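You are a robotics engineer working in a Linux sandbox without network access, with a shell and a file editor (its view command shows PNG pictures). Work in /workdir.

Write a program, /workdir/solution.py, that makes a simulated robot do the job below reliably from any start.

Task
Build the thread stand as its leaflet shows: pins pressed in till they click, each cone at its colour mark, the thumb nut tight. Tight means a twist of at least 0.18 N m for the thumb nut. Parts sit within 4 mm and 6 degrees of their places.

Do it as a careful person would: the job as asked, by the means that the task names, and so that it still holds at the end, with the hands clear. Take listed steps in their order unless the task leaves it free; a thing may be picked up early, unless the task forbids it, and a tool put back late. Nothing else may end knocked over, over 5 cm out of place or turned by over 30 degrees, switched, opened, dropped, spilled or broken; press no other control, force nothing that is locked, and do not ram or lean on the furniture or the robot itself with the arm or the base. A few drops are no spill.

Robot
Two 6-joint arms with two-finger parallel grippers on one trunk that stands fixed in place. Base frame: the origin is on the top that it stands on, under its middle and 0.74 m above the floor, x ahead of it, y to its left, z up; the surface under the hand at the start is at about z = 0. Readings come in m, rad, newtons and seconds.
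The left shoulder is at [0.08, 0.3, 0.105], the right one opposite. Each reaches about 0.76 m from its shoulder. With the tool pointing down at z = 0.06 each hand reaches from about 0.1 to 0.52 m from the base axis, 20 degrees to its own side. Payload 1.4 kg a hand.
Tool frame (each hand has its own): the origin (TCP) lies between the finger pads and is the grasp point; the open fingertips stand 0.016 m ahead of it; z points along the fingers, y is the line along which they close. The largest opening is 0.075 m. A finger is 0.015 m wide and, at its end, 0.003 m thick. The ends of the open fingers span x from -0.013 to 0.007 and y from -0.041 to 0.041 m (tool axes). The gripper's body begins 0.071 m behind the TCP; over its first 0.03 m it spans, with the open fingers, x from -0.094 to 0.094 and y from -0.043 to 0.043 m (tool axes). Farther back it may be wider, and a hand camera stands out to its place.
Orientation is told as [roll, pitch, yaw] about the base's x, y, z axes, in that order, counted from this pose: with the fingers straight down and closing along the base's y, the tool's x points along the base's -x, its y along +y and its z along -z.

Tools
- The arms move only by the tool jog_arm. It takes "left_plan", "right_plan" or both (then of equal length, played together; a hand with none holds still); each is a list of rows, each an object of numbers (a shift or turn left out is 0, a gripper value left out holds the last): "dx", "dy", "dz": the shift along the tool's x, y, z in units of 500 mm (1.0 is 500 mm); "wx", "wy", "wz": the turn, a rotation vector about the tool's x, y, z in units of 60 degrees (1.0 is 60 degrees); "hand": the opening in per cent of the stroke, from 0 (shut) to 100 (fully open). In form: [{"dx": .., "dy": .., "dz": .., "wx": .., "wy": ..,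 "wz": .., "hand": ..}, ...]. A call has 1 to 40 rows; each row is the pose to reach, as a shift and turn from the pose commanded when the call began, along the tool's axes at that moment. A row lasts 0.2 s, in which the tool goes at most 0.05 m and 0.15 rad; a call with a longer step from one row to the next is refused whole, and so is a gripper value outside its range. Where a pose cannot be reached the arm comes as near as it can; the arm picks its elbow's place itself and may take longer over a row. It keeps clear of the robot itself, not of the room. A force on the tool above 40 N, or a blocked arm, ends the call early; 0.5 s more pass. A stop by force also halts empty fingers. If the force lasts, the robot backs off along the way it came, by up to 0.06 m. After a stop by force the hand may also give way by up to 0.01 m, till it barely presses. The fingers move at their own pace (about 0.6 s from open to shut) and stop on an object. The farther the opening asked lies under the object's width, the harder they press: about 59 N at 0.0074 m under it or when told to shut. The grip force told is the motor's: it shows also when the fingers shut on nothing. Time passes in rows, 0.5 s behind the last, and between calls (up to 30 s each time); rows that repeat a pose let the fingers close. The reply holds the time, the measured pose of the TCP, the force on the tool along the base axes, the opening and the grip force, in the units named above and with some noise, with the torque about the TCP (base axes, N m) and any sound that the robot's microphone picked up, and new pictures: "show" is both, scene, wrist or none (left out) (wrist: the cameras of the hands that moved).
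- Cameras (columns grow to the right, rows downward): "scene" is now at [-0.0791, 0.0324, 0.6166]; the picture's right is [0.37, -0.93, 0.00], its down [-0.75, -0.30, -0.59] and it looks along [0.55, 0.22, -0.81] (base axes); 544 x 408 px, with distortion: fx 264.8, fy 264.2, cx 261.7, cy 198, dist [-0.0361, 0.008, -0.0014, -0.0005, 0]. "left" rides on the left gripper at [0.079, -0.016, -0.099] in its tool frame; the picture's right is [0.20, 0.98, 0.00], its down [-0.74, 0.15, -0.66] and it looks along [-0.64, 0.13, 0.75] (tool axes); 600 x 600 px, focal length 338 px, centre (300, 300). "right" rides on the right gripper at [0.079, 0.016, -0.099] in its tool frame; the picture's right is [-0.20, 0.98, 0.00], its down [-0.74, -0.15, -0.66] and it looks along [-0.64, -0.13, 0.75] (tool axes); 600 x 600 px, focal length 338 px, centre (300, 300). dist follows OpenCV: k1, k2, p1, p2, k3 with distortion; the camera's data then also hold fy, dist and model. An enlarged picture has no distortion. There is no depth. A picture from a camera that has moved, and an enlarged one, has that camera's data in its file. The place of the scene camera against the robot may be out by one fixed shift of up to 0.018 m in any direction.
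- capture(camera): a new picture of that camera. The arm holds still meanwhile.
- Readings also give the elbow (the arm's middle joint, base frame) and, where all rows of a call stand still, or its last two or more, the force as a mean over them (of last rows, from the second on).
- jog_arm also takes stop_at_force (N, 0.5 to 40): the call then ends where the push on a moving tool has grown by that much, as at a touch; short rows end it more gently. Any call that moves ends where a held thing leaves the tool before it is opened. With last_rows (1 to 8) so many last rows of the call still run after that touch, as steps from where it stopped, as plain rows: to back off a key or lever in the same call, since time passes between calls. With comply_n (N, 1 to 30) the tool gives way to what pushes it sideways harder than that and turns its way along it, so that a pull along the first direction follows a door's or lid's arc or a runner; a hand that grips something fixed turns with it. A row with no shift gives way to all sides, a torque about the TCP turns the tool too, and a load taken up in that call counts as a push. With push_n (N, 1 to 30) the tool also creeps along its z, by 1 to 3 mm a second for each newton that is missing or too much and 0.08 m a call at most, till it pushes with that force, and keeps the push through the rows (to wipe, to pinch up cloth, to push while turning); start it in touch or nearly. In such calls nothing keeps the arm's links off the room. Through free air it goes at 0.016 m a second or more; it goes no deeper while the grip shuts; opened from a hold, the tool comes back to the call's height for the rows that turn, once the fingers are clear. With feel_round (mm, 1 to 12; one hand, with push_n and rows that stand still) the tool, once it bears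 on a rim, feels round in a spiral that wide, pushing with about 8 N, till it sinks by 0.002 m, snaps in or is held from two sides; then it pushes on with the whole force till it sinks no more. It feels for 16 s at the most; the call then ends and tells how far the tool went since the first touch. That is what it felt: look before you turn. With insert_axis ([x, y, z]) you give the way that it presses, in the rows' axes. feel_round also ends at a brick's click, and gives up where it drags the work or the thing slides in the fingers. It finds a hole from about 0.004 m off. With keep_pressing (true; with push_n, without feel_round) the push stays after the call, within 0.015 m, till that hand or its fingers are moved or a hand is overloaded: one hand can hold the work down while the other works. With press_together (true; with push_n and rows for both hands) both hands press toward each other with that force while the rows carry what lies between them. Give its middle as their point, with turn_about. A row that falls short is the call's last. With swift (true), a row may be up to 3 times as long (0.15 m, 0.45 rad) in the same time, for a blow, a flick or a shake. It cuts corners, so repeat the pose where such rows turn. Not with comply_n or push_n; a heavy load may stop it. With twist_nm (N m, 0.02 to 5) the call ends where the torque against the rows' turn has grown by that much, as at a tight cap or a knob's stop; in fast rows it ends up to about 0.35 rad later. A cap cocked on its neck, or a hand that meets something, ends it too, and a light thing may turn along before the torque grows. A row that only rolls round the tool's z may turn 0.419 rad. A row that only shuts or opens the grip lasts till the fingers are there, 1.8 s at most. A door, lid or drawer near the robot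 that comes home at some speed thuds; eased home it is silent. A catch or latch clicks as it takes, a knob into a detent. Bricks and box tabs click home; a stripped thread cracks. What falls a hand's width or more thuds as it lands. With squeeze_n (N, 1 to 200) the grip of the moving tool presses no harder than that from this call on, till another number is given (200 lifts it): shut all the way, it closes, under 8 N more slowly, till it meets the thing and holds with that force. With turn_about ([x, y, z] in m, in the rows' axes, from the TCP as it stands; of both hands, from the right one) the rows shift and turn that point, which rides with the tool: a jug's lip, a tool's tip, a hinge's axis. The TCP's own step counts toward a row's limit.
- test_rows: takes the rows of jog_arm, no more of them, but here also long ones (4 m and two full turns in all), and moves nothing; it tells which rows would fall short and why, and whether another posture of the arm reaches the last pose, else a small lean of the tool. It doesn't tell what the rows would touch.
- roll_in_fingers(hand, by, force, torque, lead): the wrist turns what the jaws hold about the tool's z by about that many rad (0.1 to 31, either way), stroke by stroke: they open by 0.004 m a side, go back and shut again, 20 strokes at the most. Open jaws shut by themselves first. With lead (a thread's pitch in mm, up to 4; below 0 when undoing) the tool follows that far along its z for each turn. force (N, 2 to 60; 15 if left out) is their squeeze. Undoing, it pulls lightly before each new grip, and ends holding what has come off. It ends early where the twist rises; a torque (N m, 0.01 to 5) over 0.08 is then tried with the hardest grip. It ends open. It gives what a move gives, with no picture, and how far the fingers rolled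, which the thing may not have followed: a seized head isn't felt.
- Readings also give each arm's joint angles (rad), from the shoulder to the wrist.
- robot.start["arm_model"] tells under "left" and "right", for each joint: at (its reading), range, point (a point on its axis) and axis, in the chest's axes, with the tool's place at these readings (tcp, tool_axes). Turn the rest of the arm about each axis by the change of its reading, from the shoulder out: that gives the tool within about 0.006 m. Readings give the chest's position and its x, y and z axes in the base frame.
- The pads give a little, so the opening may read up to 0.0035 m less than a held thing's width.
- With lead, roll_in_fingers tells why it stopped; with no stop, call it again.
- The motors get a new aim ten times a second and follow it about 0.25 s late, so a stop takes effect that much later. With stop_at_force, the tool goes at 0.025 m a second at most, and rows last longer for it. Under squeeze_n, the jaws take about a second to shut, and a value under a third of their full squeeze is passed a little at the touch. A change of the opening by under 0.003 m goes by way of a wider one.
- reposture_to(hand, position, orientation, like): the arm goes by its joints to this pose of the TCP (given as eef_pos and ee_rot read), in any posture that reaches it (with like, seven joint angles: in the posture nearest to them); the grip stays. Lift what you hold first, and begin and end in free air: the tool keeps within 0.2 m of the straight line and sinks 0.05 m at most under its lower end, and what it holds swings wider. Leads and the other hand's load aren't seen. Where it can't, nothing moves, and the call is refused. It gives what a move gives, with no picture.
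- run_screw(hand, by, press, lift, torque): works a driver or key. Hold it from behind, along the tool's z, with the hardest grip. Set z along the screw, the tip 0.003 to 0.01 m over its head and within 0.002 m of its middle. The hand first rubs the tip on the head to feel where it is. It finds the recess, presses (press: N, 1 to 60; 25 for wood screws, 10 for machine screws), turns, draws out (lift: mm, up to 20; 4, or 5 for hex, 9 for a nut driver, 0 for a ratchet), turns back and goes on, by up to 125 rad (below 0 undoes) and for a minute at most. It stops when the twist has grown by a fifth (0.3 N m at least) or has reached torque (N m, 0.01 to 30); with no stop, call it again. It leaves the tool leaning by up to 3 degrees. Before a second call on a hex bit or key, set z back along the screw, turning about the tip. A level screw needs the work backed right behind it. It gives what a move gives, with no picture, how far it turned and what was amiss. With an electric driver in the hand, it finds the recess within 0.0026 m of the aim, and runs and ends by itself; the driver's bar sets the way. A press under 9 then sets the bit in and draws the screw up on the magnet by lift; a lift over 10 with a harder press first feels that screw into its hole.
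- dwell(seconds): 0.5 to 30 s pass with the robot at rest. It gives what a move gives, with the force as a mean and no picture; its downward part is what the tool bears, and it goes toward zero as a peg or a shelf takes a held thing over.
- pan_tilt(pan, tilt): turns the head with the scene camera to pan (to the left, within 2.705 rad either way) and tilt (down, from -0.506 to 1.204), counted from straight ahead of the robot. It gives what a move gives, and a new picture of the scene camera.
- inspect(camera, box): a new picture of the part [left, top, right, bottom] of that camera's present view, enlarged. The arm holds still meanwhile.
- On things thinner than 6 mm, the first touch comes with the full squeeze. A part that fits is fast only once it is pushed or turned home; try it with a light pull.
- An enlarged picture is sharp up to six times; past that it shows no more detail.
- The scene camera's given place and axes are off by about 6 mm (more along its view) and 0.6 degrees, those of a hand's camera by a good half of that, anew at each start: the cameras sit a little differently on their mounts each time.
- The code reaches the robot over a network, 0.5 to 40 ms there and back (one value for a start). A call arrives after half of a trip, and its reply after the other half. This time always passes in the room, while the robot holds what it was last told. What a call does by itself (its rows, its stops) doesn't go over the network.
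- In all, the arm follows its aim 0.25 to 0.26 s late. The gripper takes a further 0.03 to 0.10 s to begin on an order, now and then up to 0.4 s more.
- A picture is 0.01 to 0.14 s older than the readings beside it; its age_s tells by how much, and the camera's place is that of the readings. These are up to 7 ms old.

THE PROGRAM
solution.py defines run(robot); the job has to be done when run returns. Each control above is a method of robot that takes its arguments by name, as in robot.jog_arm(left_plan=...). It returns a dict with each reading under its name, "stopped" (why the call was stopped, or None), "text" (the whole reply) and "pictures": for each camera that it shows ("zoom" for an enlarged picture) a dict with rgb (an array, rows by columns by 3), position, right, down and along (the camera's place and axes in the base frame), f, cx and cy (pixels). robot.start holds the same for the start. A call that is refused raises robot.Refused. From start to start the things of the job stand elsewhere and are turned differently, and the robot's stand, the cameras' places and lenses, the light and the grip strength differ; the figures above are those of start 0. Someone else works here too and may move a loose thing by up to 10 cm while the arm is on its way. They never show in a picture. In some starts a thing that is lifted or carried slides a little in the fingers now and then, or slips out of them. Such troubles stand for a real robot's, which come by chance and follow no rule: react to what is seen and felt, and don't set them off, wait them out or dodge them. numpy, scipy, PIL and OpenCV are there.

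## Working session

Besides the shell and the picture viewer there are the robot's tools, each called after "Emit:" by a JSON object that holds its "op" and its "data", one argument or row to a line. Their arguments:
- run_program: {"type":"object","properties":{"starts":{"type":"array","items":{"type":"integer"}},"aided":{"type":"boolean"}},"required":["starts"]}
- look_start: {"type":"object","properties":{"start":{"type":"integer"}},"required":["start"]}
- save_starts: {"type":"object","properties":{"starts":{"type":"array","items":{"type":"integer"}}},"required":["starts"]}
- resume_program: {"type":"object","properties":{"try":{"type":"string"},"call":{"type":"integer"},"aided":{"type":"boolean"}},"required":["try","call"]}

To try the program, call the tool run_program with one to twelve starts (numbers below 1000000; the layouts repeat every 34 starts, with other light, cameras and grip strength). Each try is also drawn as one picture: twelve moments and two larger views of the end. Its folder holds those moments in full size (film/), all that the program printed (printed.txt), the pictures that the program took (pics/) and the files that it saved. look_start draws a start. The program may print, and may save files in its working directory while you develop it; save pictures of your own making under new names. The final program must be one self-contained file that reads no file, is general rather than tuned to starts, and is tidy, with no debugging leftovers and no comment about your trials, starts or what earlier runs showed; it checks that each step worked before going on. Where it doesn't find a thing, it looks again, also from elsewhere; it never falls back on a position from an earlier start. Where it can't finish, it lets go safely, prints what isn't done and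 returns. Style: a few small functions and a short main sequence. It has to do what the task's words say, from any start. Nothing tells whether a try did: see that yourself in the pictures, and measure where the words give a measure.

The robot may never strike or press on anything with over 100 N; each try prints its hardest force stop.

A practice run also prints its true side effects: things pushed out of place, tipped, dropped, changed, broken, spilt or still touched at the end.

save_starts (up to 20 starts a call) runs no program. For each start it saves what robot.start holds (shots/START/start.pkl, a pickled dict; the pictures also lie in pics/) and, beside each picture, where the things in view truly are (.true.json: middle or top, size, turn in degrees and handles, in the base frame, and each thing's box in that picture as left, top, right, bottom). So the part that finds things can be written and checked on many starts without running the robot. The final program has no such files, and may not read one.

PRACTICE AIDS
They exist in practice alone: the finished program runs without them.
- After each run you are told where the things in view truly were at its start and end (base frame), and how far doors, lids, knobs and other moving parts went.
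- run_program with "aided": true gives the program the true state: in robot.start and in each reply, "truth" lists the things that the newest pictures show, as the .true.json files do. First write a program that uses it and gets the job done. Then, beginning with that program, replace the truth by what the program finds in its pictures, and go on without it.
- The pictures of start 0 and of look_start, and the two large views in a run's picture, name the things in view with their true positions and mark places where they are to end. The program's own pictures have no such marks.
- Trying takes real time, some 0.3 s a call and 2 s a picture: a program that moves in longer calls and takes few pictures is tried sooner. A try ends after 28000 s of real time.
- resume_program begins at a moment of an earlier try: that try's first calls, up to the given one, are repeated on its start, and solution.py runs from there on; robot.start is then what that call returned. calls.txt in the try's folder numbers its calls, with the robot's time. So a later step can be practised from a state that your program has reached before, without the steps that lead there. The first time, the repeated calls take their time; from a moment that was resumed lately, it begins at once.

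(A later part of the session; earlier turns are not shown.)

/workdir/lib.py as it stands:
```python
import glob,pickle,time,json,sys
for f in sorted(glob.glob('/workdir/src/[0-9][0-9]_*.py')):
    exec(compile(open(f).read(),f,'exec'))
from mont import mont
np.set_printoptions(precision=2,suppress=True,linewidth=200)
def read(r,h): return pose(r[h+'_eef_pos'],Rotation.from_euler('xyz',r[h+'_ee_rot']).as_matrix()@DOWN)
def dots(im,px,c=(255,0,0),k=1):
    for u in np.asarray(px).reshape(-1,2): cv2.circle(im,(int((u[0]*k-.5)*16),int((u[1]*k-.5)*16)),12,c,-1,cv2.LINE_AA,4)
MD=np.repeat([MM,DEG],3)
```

```bash
cd /workdir && export OMP_NUM_THREADS=1 OPENBLAS_NUM_THREADS=1; sed -i "s/^SIGN=1/import os;SIGN=int(os.environ.get('SIGN',1))/" mock.py; seq 1 33 | grep -v '^2$' | xargs -P2 -n1 timeout 200 python3 mock.py > a.txt; sort -n a.txt
```

```text
1 38/286s Rp40 Rp30 Rp30 Rp40 Ld36 Ld36 Ld24 Ld48n Lh12 GIVEUP ['holder: no free way for the left arm.']
3 26/721s Lp30 Lp40 Rp40 Rp30 Rd36 Ld24 Ld36 Ld24 Lh24 Rh12 PUT Lh12 Rh12 PUT Lh12 Rh24n Lb36 Lr36 Lg36 Ly36 Rm72 Rb16 Lb-0 HAND Ln45 sweep90 
4 40/294s Rp40 Rp40 Rp30 Rp30 Ld36 Ld24 Ld24 Ld36 Lh12 GIVEUP ['holder: no free way for the left arm.']
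5 24/637s Lp30 Lp30 Lp40 Rp40 Ld36 Ld36 Ld36 Ld24 Lh12 Lh12 Lh24 Lh24 Lb24 Lr36 Ly36 Lg36 Lm72 Lb16 Rb-30 HAND Ln45 sweep90 
6 21/630s Rp30 Rp30 Rp30 Rp40 Rd36 Ld24 Ld36 Ld36 Lh12 Rh24 Rh12 Rh12 Lb36 Lr24 Lg-48 Ly24 Rm48 Rb40 Ln45 sweep90 
7 22/225s Rp30 Rp30 Rp30 Rp30 Rd24 Ld36 Rd36 GIVEUP ['dish: no free way for the right arm.']
8 25/712s Rb60 PUT Rp30 Rp30 Rp40 Rp40 Rd36 Rd36 Rd36 Rd36 Rh12 Rh12 Rh12 Rh24 Rb36 Lr48 PUT Rr24 Rg36 Ry36 Rm60 Rb16 Lb-30 HAND Rn45 sweep100 
9 64/404s Rp30 Rp30 Rp40 Rp40 Ld36 Rd36 Rd36 Ld36 Rh24 Rh12 Rh12 Rh12 GIVEUP ['blue cone: no free way for the right arm.', 'red cone: no free way for the right arm.', 'green cone: no free way for the right arm.', 'yellow cone: no free way for the right arm.']
10 22/634s Lp40 Rp40 Rp30 Rp40 Rd36 Ld24 Ld36 Ld36 Lh12 Lh12 Lh24 Rh12 Lb36 Lr36 Lg36 Ly36 Rm60 Rb48 Ln45 sweep90 
11 38/294s Lp30 Rp30 Rp30 Rp40 Ld36 Ld36 Ld24 Ld24 Lh24 GIVEUP ['holder: no free way for the left arm.']
12 29/688s Rp30 Rp30 Rp30 Rp40 Ld36 Ld24 Ld24 Ld-36 Lh24 Rh24 Rh12 Rh12 Lb-100 PUT Lb60 Lr24 Lg24 Ly24 Rm48 Rb24 Lb30 HAND Ln38 sweep70 
13 60/716s Rp30 Rp30 Rp30 Rp30 Rd36 Rd36 Ld24 Ld12 PUT Rd36 Rh12 Rh12 Rh12 Rh-100 Lh12 HAND Lb24 Ly36 Lg84 PUT Lg60 Lr36 Rm48 Rb40 Ln45 sweep100 ['yellow cone: no free way for the left arm.', 'green cone: no free way for the left arm.', 'red cone: no free way for the left arm.']
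14 30/360s Rp40 Rp30 Rp30 Rp40 Rd36 Ld24 Ld36 Ld36 Lh24 Rh24 Rh12 GIVEUP ['holder: no free way for the right arm.']
15 26/696s Rp40 Rp30 Rp30 Rp40 Rd36 Ld36 Ld24 Ld24 Rh12 PUT Lh12 Rh-36 Rh24 Rh-100 Lh24 HAND Lb36 Lr36 Lg36 Ly36 Rm60 Lb48 Ln45 sweep100 
16 26/678s Rp30 Rp30 Rp30 Rp40 Ld36 Ld24 Rd24 Ld36 Lh24 Rh24 Rh12 Rh-100 Lh24 HAND Lb36 Lr36 Lg24 Ly24 Rm48 Lb40 Ln45 sweep100 
17 21/626s Rp30 Rp30 Rp30 Rp40 Ld36 Rd36 Ld24 Ld36 Lh12 Rh24 Rh12 Rh-0 Ly36 Lg36 Lr36 Lb24 Rm48 Lb48 Ln45 sweep90 
18 22/355s Rp30 Rp30 Rp30 Rp30 Rd36 Rd36 Ld24 Ld36 Rh12 Rh12 Rh12 GIVEUP ['holder: found no way to bring the holder.']
19 23/625s Rp40 Rp30 Rp30 Rp40 Rd36 Ld24 Ld36 Ld-12 Lh12 Lh24 Rh12 Rh12 Lb36 Lr36 Lg24 Ly36 Rm48 Rb48 Ln45 sweep100 
20 26/669s Lp30 Lp30 Lp40 Rp40 Ld36 Ld24 Ld36 Ld36 Lh12 Lh12 Lh24 Rh-36 Lb72 Lr-48 Ly36 Lg36 Lm72 Lb16 Rb-30 HAND Ln45 sweep90 
21 104/366s Rp30 Rp30 Rp30 Rp40 Ld24 Rd36 Ld24 Ld36 Lh24 Rh24 Rh24 GIVEUP ['holder: found no way to bring the holder.']
22 26/675s Rp30 Rp30 Rp40 Rp40 Ld36 Rd36 Rd36 Rd36 Rh12 Rh12 Rh12 Rh36 PUT Rh12 Rb36 Lr72 Lg48 Ry36 Rm60 Rb16 Lb-30 HAND Rn45 sweep90 
23 72/359s Rp30 Rp30 Rp30 Rp40 Rd36 Rd36 Rd24 Ld36 Rh12 Rh12 Rh24 GIVEUP ['holder: found no way to bring the holder.']
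24 22/658s Lp30 Lp30 Lp40 Rp40 Ld36 Ld36 Ld24 Ld24 Lh12 Lh12 Lh12 Rh-24 Lb24 Ly36 Lr36 Lg36 Lm72 Lb16 Rb-30 HAND Ln45 sweep90 
25 31/316s Lp30 Rp30 Rp30 Rp40 Ld36 Ld36 Ld24 Ld24 Lh12 Lh24 GIVEUP ['holder: no free way for the left arm.']
26 39/771s Lp30 Lp40 Rp30 Rp40 Ld36 Ld36 Ld24 Ld24 Lh12 Rh12 PUT Lh12 Rh-0 PUT Lh12 Rh80 PUT Rh-48 Ly36 Lg36 Lr84 PUT Lr60 Lb24 Rm60 Lb40 Ln45 sweep90 
27 25/634s Rp30 Rp30 Rp30 Rp40 Ld24 Ld24 Ld24 Ld36 Lh12 Lh12 Rh12 Rh24 Lb36 Lr36 Lg24 Ly24 Rm48 Lb40 Ln45 sweep80 
28 22/649s Rp30 Rp30 Rp30 Rp40 Ld24 Rd36 Ld24 Ld36 Rh24 Rh12 Rh12 Rh12 Ly36 Lg36 Lr36 Lb24 Rm48 Lb32 Ln45 sweep90 
29 32/326s Lp30 Lp30 Rp40 Rp40 Ld24 Ld36 Ld24 Ld36 Lh12 Lh12 GIVEUP ['holder: no free way for the left arm.']
30 24/673s Rp30 Rp30 Rp30 Rp40 Ld24 Ld36 Ld24 Ld36 Rh-36 Rh24 Rh12 Rh12 Ly36 Lg36 Lr24 Lb24 Rm72 Lm48 HAND Rb32 Ln45 sweep90 
31 22/634s Lp30 Lp30 Rp40 Rp40 Ld36 Ld36 Ld36 Ld24 Lh12 Lh12 Lh12 Rh-24 Ly36 Lg36 Lr36 Lb24 Rm60 Lb32 Ln45 sweep80 
32 46/640s Lp30 Lp40 Rp30 Rp40 Ld36 Ld24 Ld24 Ld-12 Lh12 Rh12 PUT Lh12 Rh24 Rh-36 Lb72 Lr140 PUT Rr48 Lg36 Ly36 Rm72 GIVEUP ['mast: no free way for the right arm.']
33 39/296s Rp30 Rp30 Rp40 Rp40 Rd36 Rd36 Ld24 Ld36 Rh12 GIVEUP ['holder: no free way for the right arm.']
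```

```bash
cd /workdir && ls && wc -l src/* && cat src/10_geometry.py src/20_solids.py
```

```text
a.txt
b.txt
b1.py
b2.py
b3.py
c1.py
c2.py
dev
f1.py
f2.py
finger.pkl
g1.py
g2.py
lay.py
lib.py
log.txt
m.png
mk.sh
mock.py
mont.py
old
p1.py
pics
runs
s1.py
s2.py
s3.py
shots
solution.py
src
start0
v0.py
w1.py
w2.py
   217 src/10_geometry.py
    58 src/20_solids.py
   188 src/25_parts.py
   136 src/30_belief.py
   159 src/35_vision.py
   151 src/40_world.py
   234 src/45_arm.py
    87 src/50_grips.py
   222 src/55_finding.py
   222 src/60_handling.py
   148 src/70_fitting.py
   128 src/80_main.py
    49 src/exp0.py
    18 src/kin0.py
    28 src/kin1.py
  2045 total
"""Builds the thread stand: pins, dishes, holders, cones, mast, guide bar and thumb nut, in the leaflet's order.

The arms are soft and their readings are off, so every picture feeds one Kalman filter that holds the errors of
the arms and cameras together with the poses of the parts. Poses are 4 x 4 matrices; units are m, rad and N.
"""
from collections import namedtuple
from contextlib import suppress
from functools import cache, cached_property

import cv2
import numpy as np
from numpy.linalg import inv, norm
from scipy.optimize import linear_sum_assignment
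from scipy.sparse.csgraph import dijkstra
from scipy.spatial.transform import Rotation

MM = 1e-3
DEG = np.pi / 180
UP = np.array([0.0, 0.0, 1.0])
DOWN = np.diag([-1.0, 1.0, -1.0])


class Failed(Exception):
    """A step did not work out."""


class Stopped(Failed):
    """A move ended early."""


# ---------------------------------------------------------------- geometry

def turn(axis, angle):
    """Rotation matrices about a coordinate axis, for one angle or many."""
    angle = np.asarray(angle, float)
    i, j = (axis + 1) % 3, (axis + 2) % 3
    R = np.zeros(angle.shape + (3, 3))
    R[..., axis, axis] = 1
    R[..., i, i] = R[..., j, j] = np.cos(angle)
    R[..., j, i] = np.sin(angle)
    R[..., i, j] = -np.sin(angle)
    return R


def pose(p=(0, 0, 0), R=np.eye(3)):
    p = np.asarray(p, float)
    T = np.zeros(np.broadcast_shapes(p.shape[:-1], R.shape[:-2]) + (4, 4))
    T[..., :3, :3], T[..., :3, 3], T[..., 3, 3] = R, p, 1
    return T


def spin(angle):
    return pose(R=turn(2, angle))


def shifted(T, shift):
    return pose(T[..., :3, 3] + shift, T[..., :3, :3])


def nudge(x):
    """The pose for a six-vector of shift and rotation vector."""
    x = np.asarray(x, float)
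    R = Rotation.from_rotvec(x[..., 3:].reshape(-1, 3)).as_matrix()
    return pose(x[..., :3], R.reshape(x.shape[:-1] + (3, 3)))


def six(T):
    """The six-vector of a pose; undoes nudge."""
    w = Rotation.from_matrix(T[..., :3, :3].reshape(-1, 3, 3)).as_rotvec()
    return np.concatenate([T[..., :3, 3], w.reshape(T.shape[:-2] + (3,))], -1)


def carry(T, points):
    """Points (N x 3) taken through one pose or many."""
    return np.asarray(points, float) @ np.swapaxes(T[..., :3, :3], -1, -2) + T[..., None, :3, 3]


def point(T, p):
    return T[..., :3, :3] @ np.asarray(p, float) + T[..., :3, 3]


def unit(v):
    return v / np.maximum(norm(v, axis=-1, keepdims=True), 1e-12)


def wrap(angle, period=2 * np.pi):
    return (angle + period / 2) % period - period / 2


def heading(v):
    return np.arctan2(v[..., 1], v[..., 0])


def tilt(T):
    return np.arccos(np.clip(T[..., 2, 2], -1, 1))


def between(A, B, shares):
    """Poses on the straight way from A to B."""
    return A @ nudge(np.outer(shares, six(inv(A) @ B)))


@cache
def ring(count):
    angles = np.arange(count) * 2 * np.pi / count
    return np.c_[np.cos(angles), np.sin(angles), np.zeros(count)]


# ---------------------------------------------------------------- the arm's make

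SIDE = {"left": 1, "right": -1}
OTHER = {"left": "right", "right": "left"}
UPPER_ARM, FOREARM, WRIST, TOOL = 0.264, np.array([0.245, 0, 0.06]), 0.074, np.array([0.044, 0, 0.1663])
LOWEST = np.array([-2.58, -1.535, 0.45, -1.535, -1.40, -2.059])
HIGHEST = np.array([2.58, 2.059, 3.054, 1.535, 1.40, 2.059])
STROKE = 0.075


def shoulder(hand):
    return np.array([0.06, 0.3 * SIDE[hand], 0.105])


def chain(hand, q):
    """Tool pose, joint places and joint axes for joint angles (..., 6)."""
    q = np.asarray(q, float)
    R0 = turn(2, q[..., 0])
    R1 = R0 @ turn(1, q[..., 1])
    R2 = R1 @ turn(1, q[..., 2] - np.pi / 2)
    R3 = R2 @ turn(1, q[..., 3] - np.pi / 2)
    R = R3 @ turn(0, q[..., 4]) @ DOWN @ turn(2, q[..., 5])
    p1 = shoulder(hand) + 0.02 * R0[..., 0]
    p2 = p1 + UPPER_ARM * R1[..., 2]
    p3 = p2 + R2 @ FOREARM
    p4 = p3 - WRIST * R3[..., 2]
    places = np.stack([p1 - 0.02 * R0[..., 0], p1, p2, p3, p4, p4], -2)
    axes = np.stack([R0[..., 2], R0[..., 1], R0[..., 1], R0[..., 1], R3[..., 0], R[..., 2]], -2)
    return pose(p4 + R @ TOOL, R), places, axes


def forward(hand, q):
    return chain(hand, q)[0]


def jacobian(hand, q):
    T, places, axes = chain(hand, q)
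    return np.vstack([np.cross(axes, T[:3, 3] - places).T, axes.T])


def inverse(hand, T):
    """Joint angles for tool poses; a pose out of reach gives an elbow angle outside its range."""
    R = T[..., :3, :3]
    w = T[..., :3, 3] - R @ TOOL - shoulder(hand)
    swing = heading(w)
    local = turn(2, -swing) @ R
    sway = np.arcsin(np.clip(local[..., 1, 2], -1, 1))
    pitch = np.arctan2(-local[..., 0, 2], -local[..., 2, 2])
    roll = heading((np.swapaxes(turn(1, pitch) @ turn(0, sway) @ DOWN, -1, -2) @ local)[..., 0])
    out = np.hypot(w[..., 0], w[..., 1]) - 0.02 + WRIST * np.sin(pitch)
    high = w[..., 2] + WRIST * np.cos(pitch)
    fore = norm(FOREARM)
    bend = np.arccos(np.clip((out ** 2 + high ** 2 - UPPER_ARM ** 2 - fore ** 2) / (2 * UPPER_ARM * fore), -1, 1))
    lift = np.arctan2(out, high) - np.arctan2(fore * np.sin(bend), UPPER_ARM + fore * np.cos(bend))
    elbow = bend + np.arctan2(FOREARM[2], FOREARM[0])
    return np.stack([swing, lift, elbow, pitch + np.pi - lift - elbow, sway, roll], -1)


def leeway(q):
    """How far the joints are from the ends of their ranges, and the wrist from the arm's upright axis."""
    a, b, c = np.moveaxis(np.cumsum(q[..., 1:4], -1), -1, 0)
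    out = 0.02 + UPPER_ARM * np.sin(a) + FOREARM[0] * np.sin(b) - FOREARM[2] * np.cos(b) + WRIST * np.sin(c)
    return np.minimum(np.minimum(q - LOWEST, HIGHEST - q).min(-1), (out - 0.07) * 6)


def weight_torques(T, places, axes):
    """Rough torques of the arm's own weight about its joints."""
    middles = np.concatenate([(places[..., 1:5, :] + places[..., 2:6, :]) / 2,
                              point(T, [-0.03, 0, -0.09])[..., None, :]], -2)
    weights = np.triu(np.ones((6, 5)), -1) * [12.7, 9.8, 4.4, 3.4, 6.9]
    levers = weights @ middles - weights.sum(1)[:, None] * places
    return (np.cross(levers, -UP) * axes).sum(-1)


def finger_balls():
    """Balls (x, y, z, radius) that fill the finger on the +y side of the shut gripper."""
    balls = []
    for z, thick, back, count in ((14.3, 3.4, -7, 3), (8, 5, -12, 3), (0, 7, -20, 4), (-10, 9, -29, 4),
                                  (-22, 13, -39, 4), (-36, 19, -52, 4), (-52, 26, -70, 4), (-66, 30, -97, 5)):
        balls += [(x, thick / 2, z, thick / 2) for x in np.linspace(8 - thick * 0.45, back + thick * 0.45, count)]
    return np.array(balls) * MM


FINGER_BALLS = finger_balls()
BODY_BALLS = np.array([(x, y, -81, 14) for x in (-84, -64, -44, -24, -4) for y in (-33, -11, 11, 33)]
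                      + [(-44, 0, -115, 33), (-44, 0, -145, 33), (-84, 0, -103, 20)]) * MM
CAMERA_BALLS = np.array([(0, 5, -124, 11), (20, 8, -121, 11), (40, 11, -119, 11), (60, 14, -116, 11),
                         (87, 17, -110, 23)]) * MM
LINK_RADII = np.array([48, 48, 48, 48, 62, 44, 40, 40, 40, 40, 46, 42, 48]) * MM


def hand_balls(hand, width):
    finger = FINGER_BALLS + [0, width / 2, 0, 0]
    return np.vstack([finger, finger * [1, -1, 1, 1], BODY_BALLS, CAMERA_BALLS * [1, -SIDE[hand], 1, 1]])


def arm_balls(hand, q, width, load=None):
    """Centres (..., N, 3) and radii of balls that fill the links, then the hand, then its load."""
    T, places, axes = chain(hand, q)
    p1, p2, p3, p4 = (places[..., k, :] for k in (1, 2, 3, 4))
    links = [p1 + (p2 - p1) * share for share in (0.1, 0.32, 0.55, 0.78, 1)]
    links += [p2 + (p3 - p2) * share for share in (0.22, 0.38, 0.54, 0.7, 0.85, 1)]
    links += [p4, p4 + 0.066 * axes[..., 4, :]]
    local = hand_balls(hand, width)
    if load is not None:
        local = np.vstack([local, load])
    return np.concatenate([np.stack(links, -2), carry(T, local[:, :3])], -2), np.r_[LINK_RADII, local[:, 3]]


# ---------------------------------------------------------------- solids, each as 14 planes that face outward

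def frustum(z0, r0, z1, r1):
    normals = unit(ring(12) + UP * (r0 - r1) / (z1 - z0))
    sides = np.c_[normals, -(normals * (ring(12) * r0 + UP * z0)).sum(1) * MM]
    return np.vstack([sides, [0, 0, 1, -z1 * MM], [0, 0, -1, z0 * MM]])


def wrapped(corners, normals):
    normals = unit(np.resize(np.array(normals, float), (14, 3)))
    return np.c_[normals, -(normals @ np.transpose(corners)).max(1) * MM]


def block(xs, ys, zs):
    return wrapped([(x, y, z) for x in xs for y in ys for z in zs], np.vstack([ring(8), ring(4) + UP, UP, -UP]))


def placed(solids, T):
    return np.asarray(solids) @ inv(T)


def distance(points, solids):
    """Distance of points (..., 3) from the nearest solid, below zero inside."""
    flat = points.reshape(-1, 3).astype("f4")
    planes = solids.transpose(1, 0, 2).reshape(-1, 4).astype("f4")
    depths = planes[:, :3] @ flat.T + planes[:, 3:]
    return depths.reshape(14, len(solids), -1).max(0).min(0).reshape(points.shape[:-1])


def hidden(eye, points, solids, grown=0.0):
    """Which points lie behind a solid as seen from the eye."""
    at_eye = (solids[..., :3] @ eye + solids[..., 3] - grown)[..., None].astype("f4")
    rate = solids[..., :3].astype("f4") @ (points - eye).T.astype("f4") + 1e-12
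    near = ~((at_eye[..., 0] > 0) & ((at_eye + rate).min(2, initial=1) > 0)).any(1)
    at_eye, rate = at_eye[near], rate[near]
    share = -at_eye / rate
    enter = np.where(rate < 0, share, 0).max(1)
    leave = np.where(rate > 0, share, 1).min(1)
    return (np.maximum(enter, 0) < np.minimum(leave, 1)).any(0)


def sight_gap(eye, points, centres, radii):
    """By how much the lines of sight to points (N x 3) clear balls (..., M, 3)."""
    rays = points - eye
    along = np.clip((centres - eye) @ unit(rays).T, 0, norm(rays, axis=1))
    square = ((centres - eye) ** 2).sum(-1)[..., None] - 2 * along * ((centres - eye) @ unit(rays).T) + along ** 2
    return (np.sqrt(np.maximum(square, 0)) - radii[:, None]).min(-2)


def hand_solids(width):
    """The fingers and the gripper's body in the tool frame."""
    corners = np.array([(7, 0, 16), (7, 3, 16), (-6, 0, 16), (-6, 3, 16), (9, 0, -68), (9, 27, -68),
                        (-84, 0, -68), (-84, 34, -68)]) + [0, width / 2 / MM, 0]
    normals = np.array([(1, 0, 0.024), (0, -1, 0), (0, 1, 0.286), (0.07, 1, 0.286), (-1, 0, 0.93), UP, -UP])
    return np.array([wrapped(corners * [1, side, 1], normals * [1, side, 1]) for side in (1, -1)]
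                    + [block((-97, 9), (-48, 48), (-170, -62))])
```

```bash
cd /workdir && cat src/40_world.py src/45_arm.py
```

```text
# ---------------------------------------------------------------- the work place as the robot knows it

SHELF = block((430, 1500), (-1500, 1500), (590, 900))
POLE = [frustum(0, 62, 25, 55), block((-110, 35), (-45, 45), (0, 480)), placed(frustum(480, 90, 720, 90), pose((-0.09, 0, 0)))]
LEAFLET = wrapped([(160, 80, 0), (160, 600, 0), (355, 80, 270), (355, 600, 270), (400, 80, 0)],
                  [(-1, 0, 0.72), (0, 1, 0), (0, -1, 0), UP, -UP, (1, 0, 0)])
FEET = {hand: [placed(frustum(0, 42, 75, 42), pose(shoulder(hand) * [1, 1, 0])),
               placed(frustum(75, 56, 138, 52), pose(shoulder(hand) * [1, 1, 0])),
               placed(block((-37, 37), (-101, 101), (0, 8)), pose(shoulder(hand) * [1, 1, 0]))] for hand in SIDE}


def read_pose(reply, hand):
    return pose(reply[hand + "_eef_pos"], Rotation.from_euler("xyz", reply[hand + "_ee_rot"]).as_matrix() @ DOWN)


class World:
    """The robot's readings, the parts that have been found, and the pictures that tell where they are."""

    def __init__(self, robot):
        self.robot, self.belief = robot, Belief()
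        self.kit = [Part(kind) for kind in ("base", "rack", "board", "mast", "bar")] + [Part("cone", colour) for colour in THREAD]
        self.kit += [Part(kind) for kind in ("holder", "dish", "pin") for _ in HOLES] + [Part("nut")]
        self.base, self.parts, self.joints, self.widths = self.kit[0], [], {}, {}
        self.note(robot.start)
        self.pictures = dict(robot.start["pictures"])
        self.mounts = {hand: inv(read_pose(robot.start, hand)) @ told_pose(self.pictures[hand]) for hand in SIDE}
        self.arms = {hand: Arm(self, hand) for hand in SIDE}

    def note(self, reply):
        for hand in SIDE:
            self.joints[hand] = inverse(hand, read_pose(reply, hand))
            self.widths[hand] = reply[hand + "_grip_width"]
        return reply

    def where(self, part):
        return self.belief.where(part, self.joints)

    def middle(self, part):
        return point(self.where(part), part.middle)

    def tool(self, hand):
        return self.belief.tool(hand, self.joints[hand])

    def all(self, kind):
        return [part for part in self.parts if part.kind == kind]

    def add(self, part, anchor, sigmas, parent=None):
        """Enters a part anew, with the doubt (mm and degrees, along the parent's axes) about its middle."""
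        self.belief.put(part, anchor, sigmas, parent, pose(part.middle, anchor[:3, :3].T))
        if part not in self.parts:
            self.parts.append(part)
        return part

    def lose(self, part):
        if part in self.parts:
            self.parts.remove(part)

    def solids(self, *but):
        """The furniture, the arms' feet, the leaflet and the parts, but for some parts and hands."""
        feet = [solid for hand in SIDE if hand not in but for solid in FEET[hand]]
        leaflet = [placed(LEAFLET, self.where(rack)) for rack in self.all("rack")]
        parts = [placed(part.solids, self.where(part)) for part in self.parts if part not in but]
        return np.concatenate([[SHELF] + POLE + feet + leaflet] + parts)

    def view(self, name, picture):
        return View(name, picture, self.joints, self.widths, self.mounts.get(name))

    def in_sight(self, view, *but):
        """A test that tells which points of the room a view shows."""
        camera = self.belief.camera(view)
        hands = [placed(hand_solids(view.widths[hand]), self.belief.tool(hand, view.joints[hand])) for hand in SIDE]
        solids = np.concatenate([self.solids(*but)[1 + len(POLE):]] + hands)
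        arms = [self.balls(hand, view.joints[hand]) for hand in SIDE if hand != view.name]
        bulky = np.r_[:len(LINK_RADII), -len(CAMERA_BALLS):0]

        def test(points):
            eye = camera[:3, 3]
            seen = view.shows(view.pixels(carry(inv(camera), points)))
            seen[seen] = ~hidden(eye, points[seen] + 0.003 * unit(eye - points[seen]), solids, 0.0006)
            for centres, radii in arms:
                seen[seen] = sight_gap(eye, points[seen], centres[bulky], 0.85 * radii[bulky]) > 0
            return seen
        return test

    def balls(self, hand, q, width=None, load=None):
        """Balls that fill an arm where it truly is at these motor angles."""
        width = self.widths[hand] if width is None else width
        centres, radii = arm_balls(hand, q + self.belief.joint_error(hand, q), width, load)
        return carry(self.belief.footing(hand), centres), radii

    def take_in(self, view, predict, owner, edges_at, least_share, floor, stray=None):
        """Fits edges to a view and, if enough of them are found, lets the filter take in the result.

        With stray, the covariance of a move that the owner may have made, a clearly better fit farther off wins.
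        """
        self.belief.moved_to(view.name, view.joints.get(view.name, view.told[:3, 3]))
        T, H = self.belief.linearise(predict, view.name, owner)
        covariance = H @ self.belief.P @ H.T + floor
        fit = fit_edges(view, edges_at, T, covariance)
        if fit is None:
            return None
        if stray is not None and fit.share < 0.92:
            own = H[:, self.belief.slots[owner]]
            wide = fit_edges(view, edges_at, T, covariance + own @ stray @ own.T)
            if wide and wide.share > max(fit.share + 0.08, least_share):
                self.belief.fade(owner, 1, stray)
                fit = wide
        if fit.share >= least_share:
            self.belief.update(H, fit.error, np.linalg.solve(np.eye(6) + fit.information @ floor, fit.information))
        return fit.share

    def measure(self, view, part, stray=None, least_share=0.5):
        """Measures a part in a view. Gives the share of its edges that were found, or None if it is out of sight."""
        self.belief.rebase(part)
        in_sight, expected = self.in_sight(view, part), self.belief.where(part, view.joints)

        def edges_at(T):
            rows = part.edges(inv(T)[:3, 3])
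            return rows[in_sight(carry(expected, rows[:, :3])) & view.shows(view.pixels(carry(T, rows[:, :3])))]

        return self.take_in(view, lambda: inv(self.belief.camera(view)) @ self.belief.where(part, view.joints), part,
                            edges_at, least_share, spread([0.15, 0.15, 0.15, 0.1, 0.1, 0.1], pose(part.middle)), stray)

    def measure_fingers(self, view):
        """The open fingers show how the camera sits on its hand."""
        return self.take_in(view, lambda: inv(view.mount @ nudge(self.belief[view.name, "mount"])), None,
                            lambda T: finger_edges(view.widths[view.name]), 0.65, spread([0.9, 0.5, 0.9, 0.4, 0.4, 0.4]))

    def camera(self, name):
        if name in SIDE:
            return self.tool(name) @ self.mounts[name] @ nudge(self.belief[name, "mount"])
        return self.belief.camera(self.view(name, self.pictures[name]))

    def turn_head(self, place):
        way = place - self.camera("scene")[:3, 3]
        slope = np.clip(np.arctan2(-way[2], norm(way[:2])), 0.3, 1.15)
        self.pictures["scene"] = self.robot.pan_tilt(pan=float(heading(way)), tilt=float(slope))["pictures"]["scene"]

    def look(self, name, place=None, radius=0.07):
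        """A new view of a camera: its whole picture, or an enlarged one of what lies round a place."""
        if place is None:
            return self.view(name, self.robot.capture(camera=name)["pictures"][name])
        if name == "scene" and unit(point(inv(self.camera(name)), place))[2] < np.cos(0.35):
            self.turn_head(place)
        whole, local = self.view(name, self.pictures[name]), point(inv(self.camera(name)), place)
        half = whole.size / 2 * np.clip(2 * whole.f * radius / max(local[2], 0.01) / whole.size[1], 1 / 6, 1)
        middle = np.clip(whole.pixels(local), half, whole.size - half)
        box = np.r_[middle - half, middle + half].round().astype(int).tolist()
        return self.view(name, self.robot.inspect(camera=name, box=box)["pictures"]["zoom"])


# ---------------------------------------------------------------- moving an arm

FRICTION = np.array([7.5, 19, 21, 23, 17, 16]) * 1e-3
RUN_UP = np.array([12, 12, 12, 20, 20, 20]) * 1e-3
STIFFNESS = np.array([80, 80, 80, 10, 10, 10])
TUCKED = np.array([0, -0.6, 2.0, 1.42, 0, 0])
RAISED = np.array([0, 0.3, 0.85, 1.3, 0, 0])
PARKED = {hand: np.array([-0.5 * side, -0.7, 1.62, 0.5, 0, 1.5 * side]) for hand, side in SIDE.items()}
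LINKS, FINGERS = len(LINK_RADII), 2 * len(FINGER_BALLS)
PADDING = np.repeat([0.012, 0, 0.004], [LINKS, FINGERS, len(BODY_BALLS) + len(CAMERA_BALLS)])


def ball_gaps(centres, radii, others, other_radii):
    squares = (centres ** 2).sum(-1)[..., None] + (others ** 2).sum(-1)[..., None, :]
    squares -= 2 * centres @ np.swapaxes(others, -1, -2)
    return (np.sqrt(np.maximum(squares, 0)) - radii[:, None] - other_radii).min((-1, -2))


def clearance(world, hand, q, solids, width=None, load=None):
    """For many motor angles, how far the arm and its load keep from the solids, the table and the arm itself."""
    centres, radii = world.balls(hand, q, width, load)
    radii[:len(PADDING)] += PADDING
    outer, outer_radii = centres[:, 4:], radii[4:]
    gaps = np.minimum(distance(outer, np.concatenate([solids, FEET[hand]])), outer[..., 2]) - outer_radii
    own = ball_gaps(centres[:, LINKS:], radii[LINKS:], centres[:, :7], LINK_RADII[:7])
    return np.minimum(gaps.min(-1), own)


def row_lengths(hand, path):
    """The steps of a path of joint angles, as shares of the longest row."""
    poses = forward(hand, path)
    steps = six(inv(poses[:-1]) @ poses[1:])
    return np.max([norm(steps[:, :3], axis=1) / 0.05, norm(steps[:, 3:], axis=1) / 0.15,
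                   abs(np.diff(path, axis=0)).max(1) / 0.2], axis=0)


def subdivided(path, counts):
    counts = np.broadcast_to(counts, len(path) - 1)
    return np.vstack([path[:1]] + [np.linspace(a, b, n + 1)[1:] for a, b, n in zip(path, path[1:], counts)])


def timed(hand, path, speed):
    """Joint angles row by row along a path, at a share of the top speed, with a soft start and end."""
    path = subdivided(np.array(path), 12)
    times = np.r_[0, np.cumsum(row_lengths(hand, path) / speed + 1e-9)]
    ticks = np.arange(int(min(times[-1] + 2.6, 2 * times[-1] + 1)))
    gone = np.r_[0, np.cumsum(np.minimum(np.minimum(ticks + 0.9, ticks[::-1] + 0.4) / 2, 1))]
    return np.transpose([np.interp(gone / gone[-1] * times[-1], times, joint) for joint in path.T])


def route(world, hand, start, goal, gaps):
    """Motor angles on a short free way from start to goal, by a road map whose roads are tested as they are needed."""
    ends = np.array([start, goal])
    end_gaps = gaps(ends)

    def free(a, b):
        path = np.linspace(a, b, int(3 * row_lengths(hand, np.linspace(a, b, 6)).sum()) + 4)
        eased = end_gaps - 0.002 + 0.03 * abs(path[:, None] - ends).max(-1)
        needed = np.minimum(eased.min(1), 0.022)
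        return (leeway(path).min() > min(0.03, leeway(ends).min() - 0.01)
                and all((gaps(path[k::3]) > needed[k::3]).all() for k in range(3)))

    if free(start, goal):
        return ends
    random = np.random.default_rng(0)
    raised = shifted(forward(hand, np.repeat(ends, 150, axis=0)), random.normal(0.05 * UP, 0.035, (300, 3)))
    middles = np.linspace(start, goal, 300) + random.normal(size=(300, 6)) * [0.3, 0.3, 0.3, 0.4, 0.3, 0.4]
    middles[:, 1:4] += random.random((300, 1)) * ([-0.1, 1.5, 0.9] - middles[:, 1:4])
    stops = np.vstack([inverse(hand, raised @ nudge(random.normal(size=(300, 6)) * np.repeat([0, 0.2], 3))), middles])
    stops = stops[leeway(stops) > 0.06]
    stops = np.vstack([ends, random.permutation(stops[gaps(stops) > 0.026])[:110]])
    costs = norm((stops[:, None] - stops) * [1.5, 1.5, 1.2, 1, 1, 1], axis=-1) ** 1.15 + 0.15
    tested = set()
    for _ in range(700):
        before, way = dijkstra(costs, indices=1, return_predecessors=True)[1], [0]
        while way[-1] > 1 or len(way) == 1:
            way.append(before[way[-1]])
        if way[-1] < 0:
            break
        for a, b in zip(way, way[1:]):
            if (a, b) not in tested and not free(stops[a], stops[b]):
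                costs[a, b] = costs[b, a] = np.inf
                break
            tested.add((a, b))
        else:
            return stops[way]
    raise Failed(f"no free way for the {hand} arm")


class Arm:
    """One arm. Its joints trail their command by their friction, so the command leads by what was last needed."""

    def __init__(self, world, hand):
        self.world, self.robot, self.hand = world, world.robot, hand
        self.command, self.leads = self.q.copy(), {-1: -FRICTION, 1: FRICTION}
        self.heard = ""

    @property
    def q(self):
        return self.world.joints[self.hand]

    @property
    def tool(self):
        return self.world.tool(self.hand)

    @property
    def width(self):
        return self.world.widths[self.hand]

    @property
    def load(self):
        return next((part for part in self.world.parts if part.parent == self.hand), None)

    def jog(self, rows, **options):
        try:
            reply = self.world.note(self.robot.jog_arm(**{self.hand + "_plan": rows}, **options))
        except self.robot.Refused as refusal:
            self.relax()
            raise Failed(f"a move of the {self.hand} arm was refused: {refusal}") from refusal
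        self.heard += str(reply.get("heard") or "")
        return reply

    def relax(self):
        """Makes the present pose the commanded one."""
        T = forward(self.hand, self.q)
        self.command = self.q.copy()
        try:
            angles = Rotation.from_matrix(T[:3, :3] @ DOWN).as_euler("xyz")
            self.world.note(self.robot.reposture_to(hand=self.hand, position=T[:3, 3].tolist(), orientation=angles.tolist()))
        except self.robot.Refused:
            pass

    def play(self, commands, **options):
        """Sends joint angles as rows, and fails where the arm is stopped or falls short."""
        path = np.vstack([self.command, np.clip(commands, LOWEST, HIGHEST)])
        path = subdivided(path, (row_lengths(self.hand, path) / 0.95).astype(int) + 1)[1:]
        for piece in np.array_split(path, (len(path) - 1) // 40 + 1):
            steps = six(inv(forward(self.hand, self.command)) @ forward(self.hand, piece)) / np.repeat([0.5, 60 * DEG], 3)
            reply = self.jog([dict(zip(("dx", "dy", "dz", "wx", "wy", "wz"), step)) for step in steps.tolist()], **options)
            self.command = piece[-1]
            if reply["stopped"] or any("reach" in key for key in reply):
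                self.relax()
                raise Stopped(f"the {self.hand} arm was stopped: {reply['stopped'] or 'out of reach'}")

    def follow(self, *legs, learn=True, force=np.zeros(3), **options):
        """Follows legs (motor angles, speed) in one go. Each joint's command leads the way in which it last went."""
        path = [self.q]
        for stops, speed in legs:
            path += list(timed(self.hand, [path[-1], *stops], speed)[1:])
        ways, turned, commands = np.zeros(6, int), path[0], []
        for before, q in zip(path, path[1:]):
            turning = (abs(q - before) > 2e-4) & (np.sign(q - before) != ways)
            ways, turned = np.where(turning, np.sign(q - before), ways), np.where(turning, before, turned)
            lead = (self.leads[1] * (1 + ways) + self.leads[-1] * (1 - ways)) / 2 + self.bend(q, force, TIP)
            commands += [before + lead, q + lead] if turning.any() and abs(q - before).max() < 0.03 else [q + lead]
        self.play(commands, **options)
        for way in (-1, 1) if learn else ():
            lead = way * np.clip(way * (self.command - self.q), 0.2 * FRICTION, 2.3 * FRICTION)
            trust = np.clip(norm((forward(self.hand, path[-1]) - forward(self.hand, self.q))[:3, 3]) / 0.003, 0.5, 1)
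            self.leads[way] = self.leads[way] + trust * (way * (path[-1] - turned) > 0.008) * (lead - self.leads[way])

    def motors(self, T):
        q = self.world.belief.motors(self.hand, T)
        if leeway(q).min() < 0:
            raise Failed(f"out of the {self.hand} arm's reach")
        return q

    def slide(self, T, speed=0.25, **options):
        """Takes the tool straight to a pose."""
        self.follow((self.motors(between(self.tool, T, np.linspace(0, 1, 7)[1:])), speed), **options)

    def approach(self, start, T, speed=0.06, **options):
        """Goes straight from start to T, after a run-up that leaves every joint on a known side of its friction."""
        path = self.motors(between(start, T, np.linspace(0, 1, 7)))
        back = path[0] - np.where(path[1] - path[0] > -3e-4, RUN_UP, -RUN_UP)
        self.follow(([back], 0.2), (path[:1], 0.06), (path[1:], speed), **options)

    def miss(self, T, tip=(0, 0, 0)):
        return point(T, tip) - point(self.tool, tip)

    def travel(self, goal, opening=None):
        """Goes to motor angles round all that is in the way."""
        world, other, part = self.world, OTHER[self.hand], self.load
        solids, other_arm = world.solids(self.hand, part), world.balls(other, world.joints[other])
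        load = part and np.c_[carry(world.belief.own(part), part.balls[:, :3]), part.balls[:, 3]]
        bulky = np.r_[:LINKS, LINKS:len(other_arm[1]):4, -1]

        def gaps(q):
            apart = ball_gaps(*world.balls(self.hand, q, None, load), other_arm[0][bulky], other_arm[1][bulky] + 0.02)
            return np.minimum(apart, clearance(world, self.hand, q, solids, None, load))

        if abs(goal - self.q).max() > 0.03:
            self.follow((route(world, self.hand, self.q, goal, gaps)[1:], 0.65 if part else 0.85), learn=False)
        if opening is not None and abs(opening - self.width) > 0.003:
            self.open(opening)

    def open(self, width):
        self.jog([{"hand": float(min(100 * width / STROKE, 100))}])

    def shut(self, force):
        self.jog([{"hand": 0}], squeeze_n=force)

    def withdraw(self, gap):
        """Opens the fingers by a gap and draws them back."""
        self.relax()
        self.open(self.width + 0.002 + gap)
        path = self.world.belief.motors(self.hand, between(self.tool, backed(self.tool), np.linspace(0, 1, 7)))
        self.follow((np.clip(path, LOWEST, HIGHEST), 0.2), learn=False)

    def bend(self, q, force, tip):
        """How far the commands must lead for a force at a point of the tool's frame."""
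        true = q + self.world.belief.joint_error(self.hand, q)
        return jacobian(self.hand, true).T @ np.r_[force, np.cross(forward(self.hand, true)[:3, :3] @ tip, force)] / STIFFNESS

    def push(self, T, force, tip, shakes=4):
        """Holds the tool at a pose and pushes with a force at a point of its frame, shaking the friction off."""
        aim = self.motors(T) + self.bend(self.motors(T), force, tip)
        shaking = np.outer((-1) ** np.arange(shakes), FRICTION * [1, 1, -1, 1, -1, 1]).repeat(2, axis=0)
        self.play(np.vstack([np.linspace(self.command, aim, 3 + int(norm(force) / 5))[1:], aim + shaking, aim]))


def use(world, hand):
    """An arm, after the other has gone out of its way."""
    other = world.arms[OTHER[hand]]
    if not other.load:
        other.travel(PARKED[other.hand])
    return world.arms[hand]


def park(world):
    for hand in sorted(SIDE, key=lambda hand: -world.tool(hand)[2, 3]):
        world.arms[hand].travel(PARKED[hand])
```

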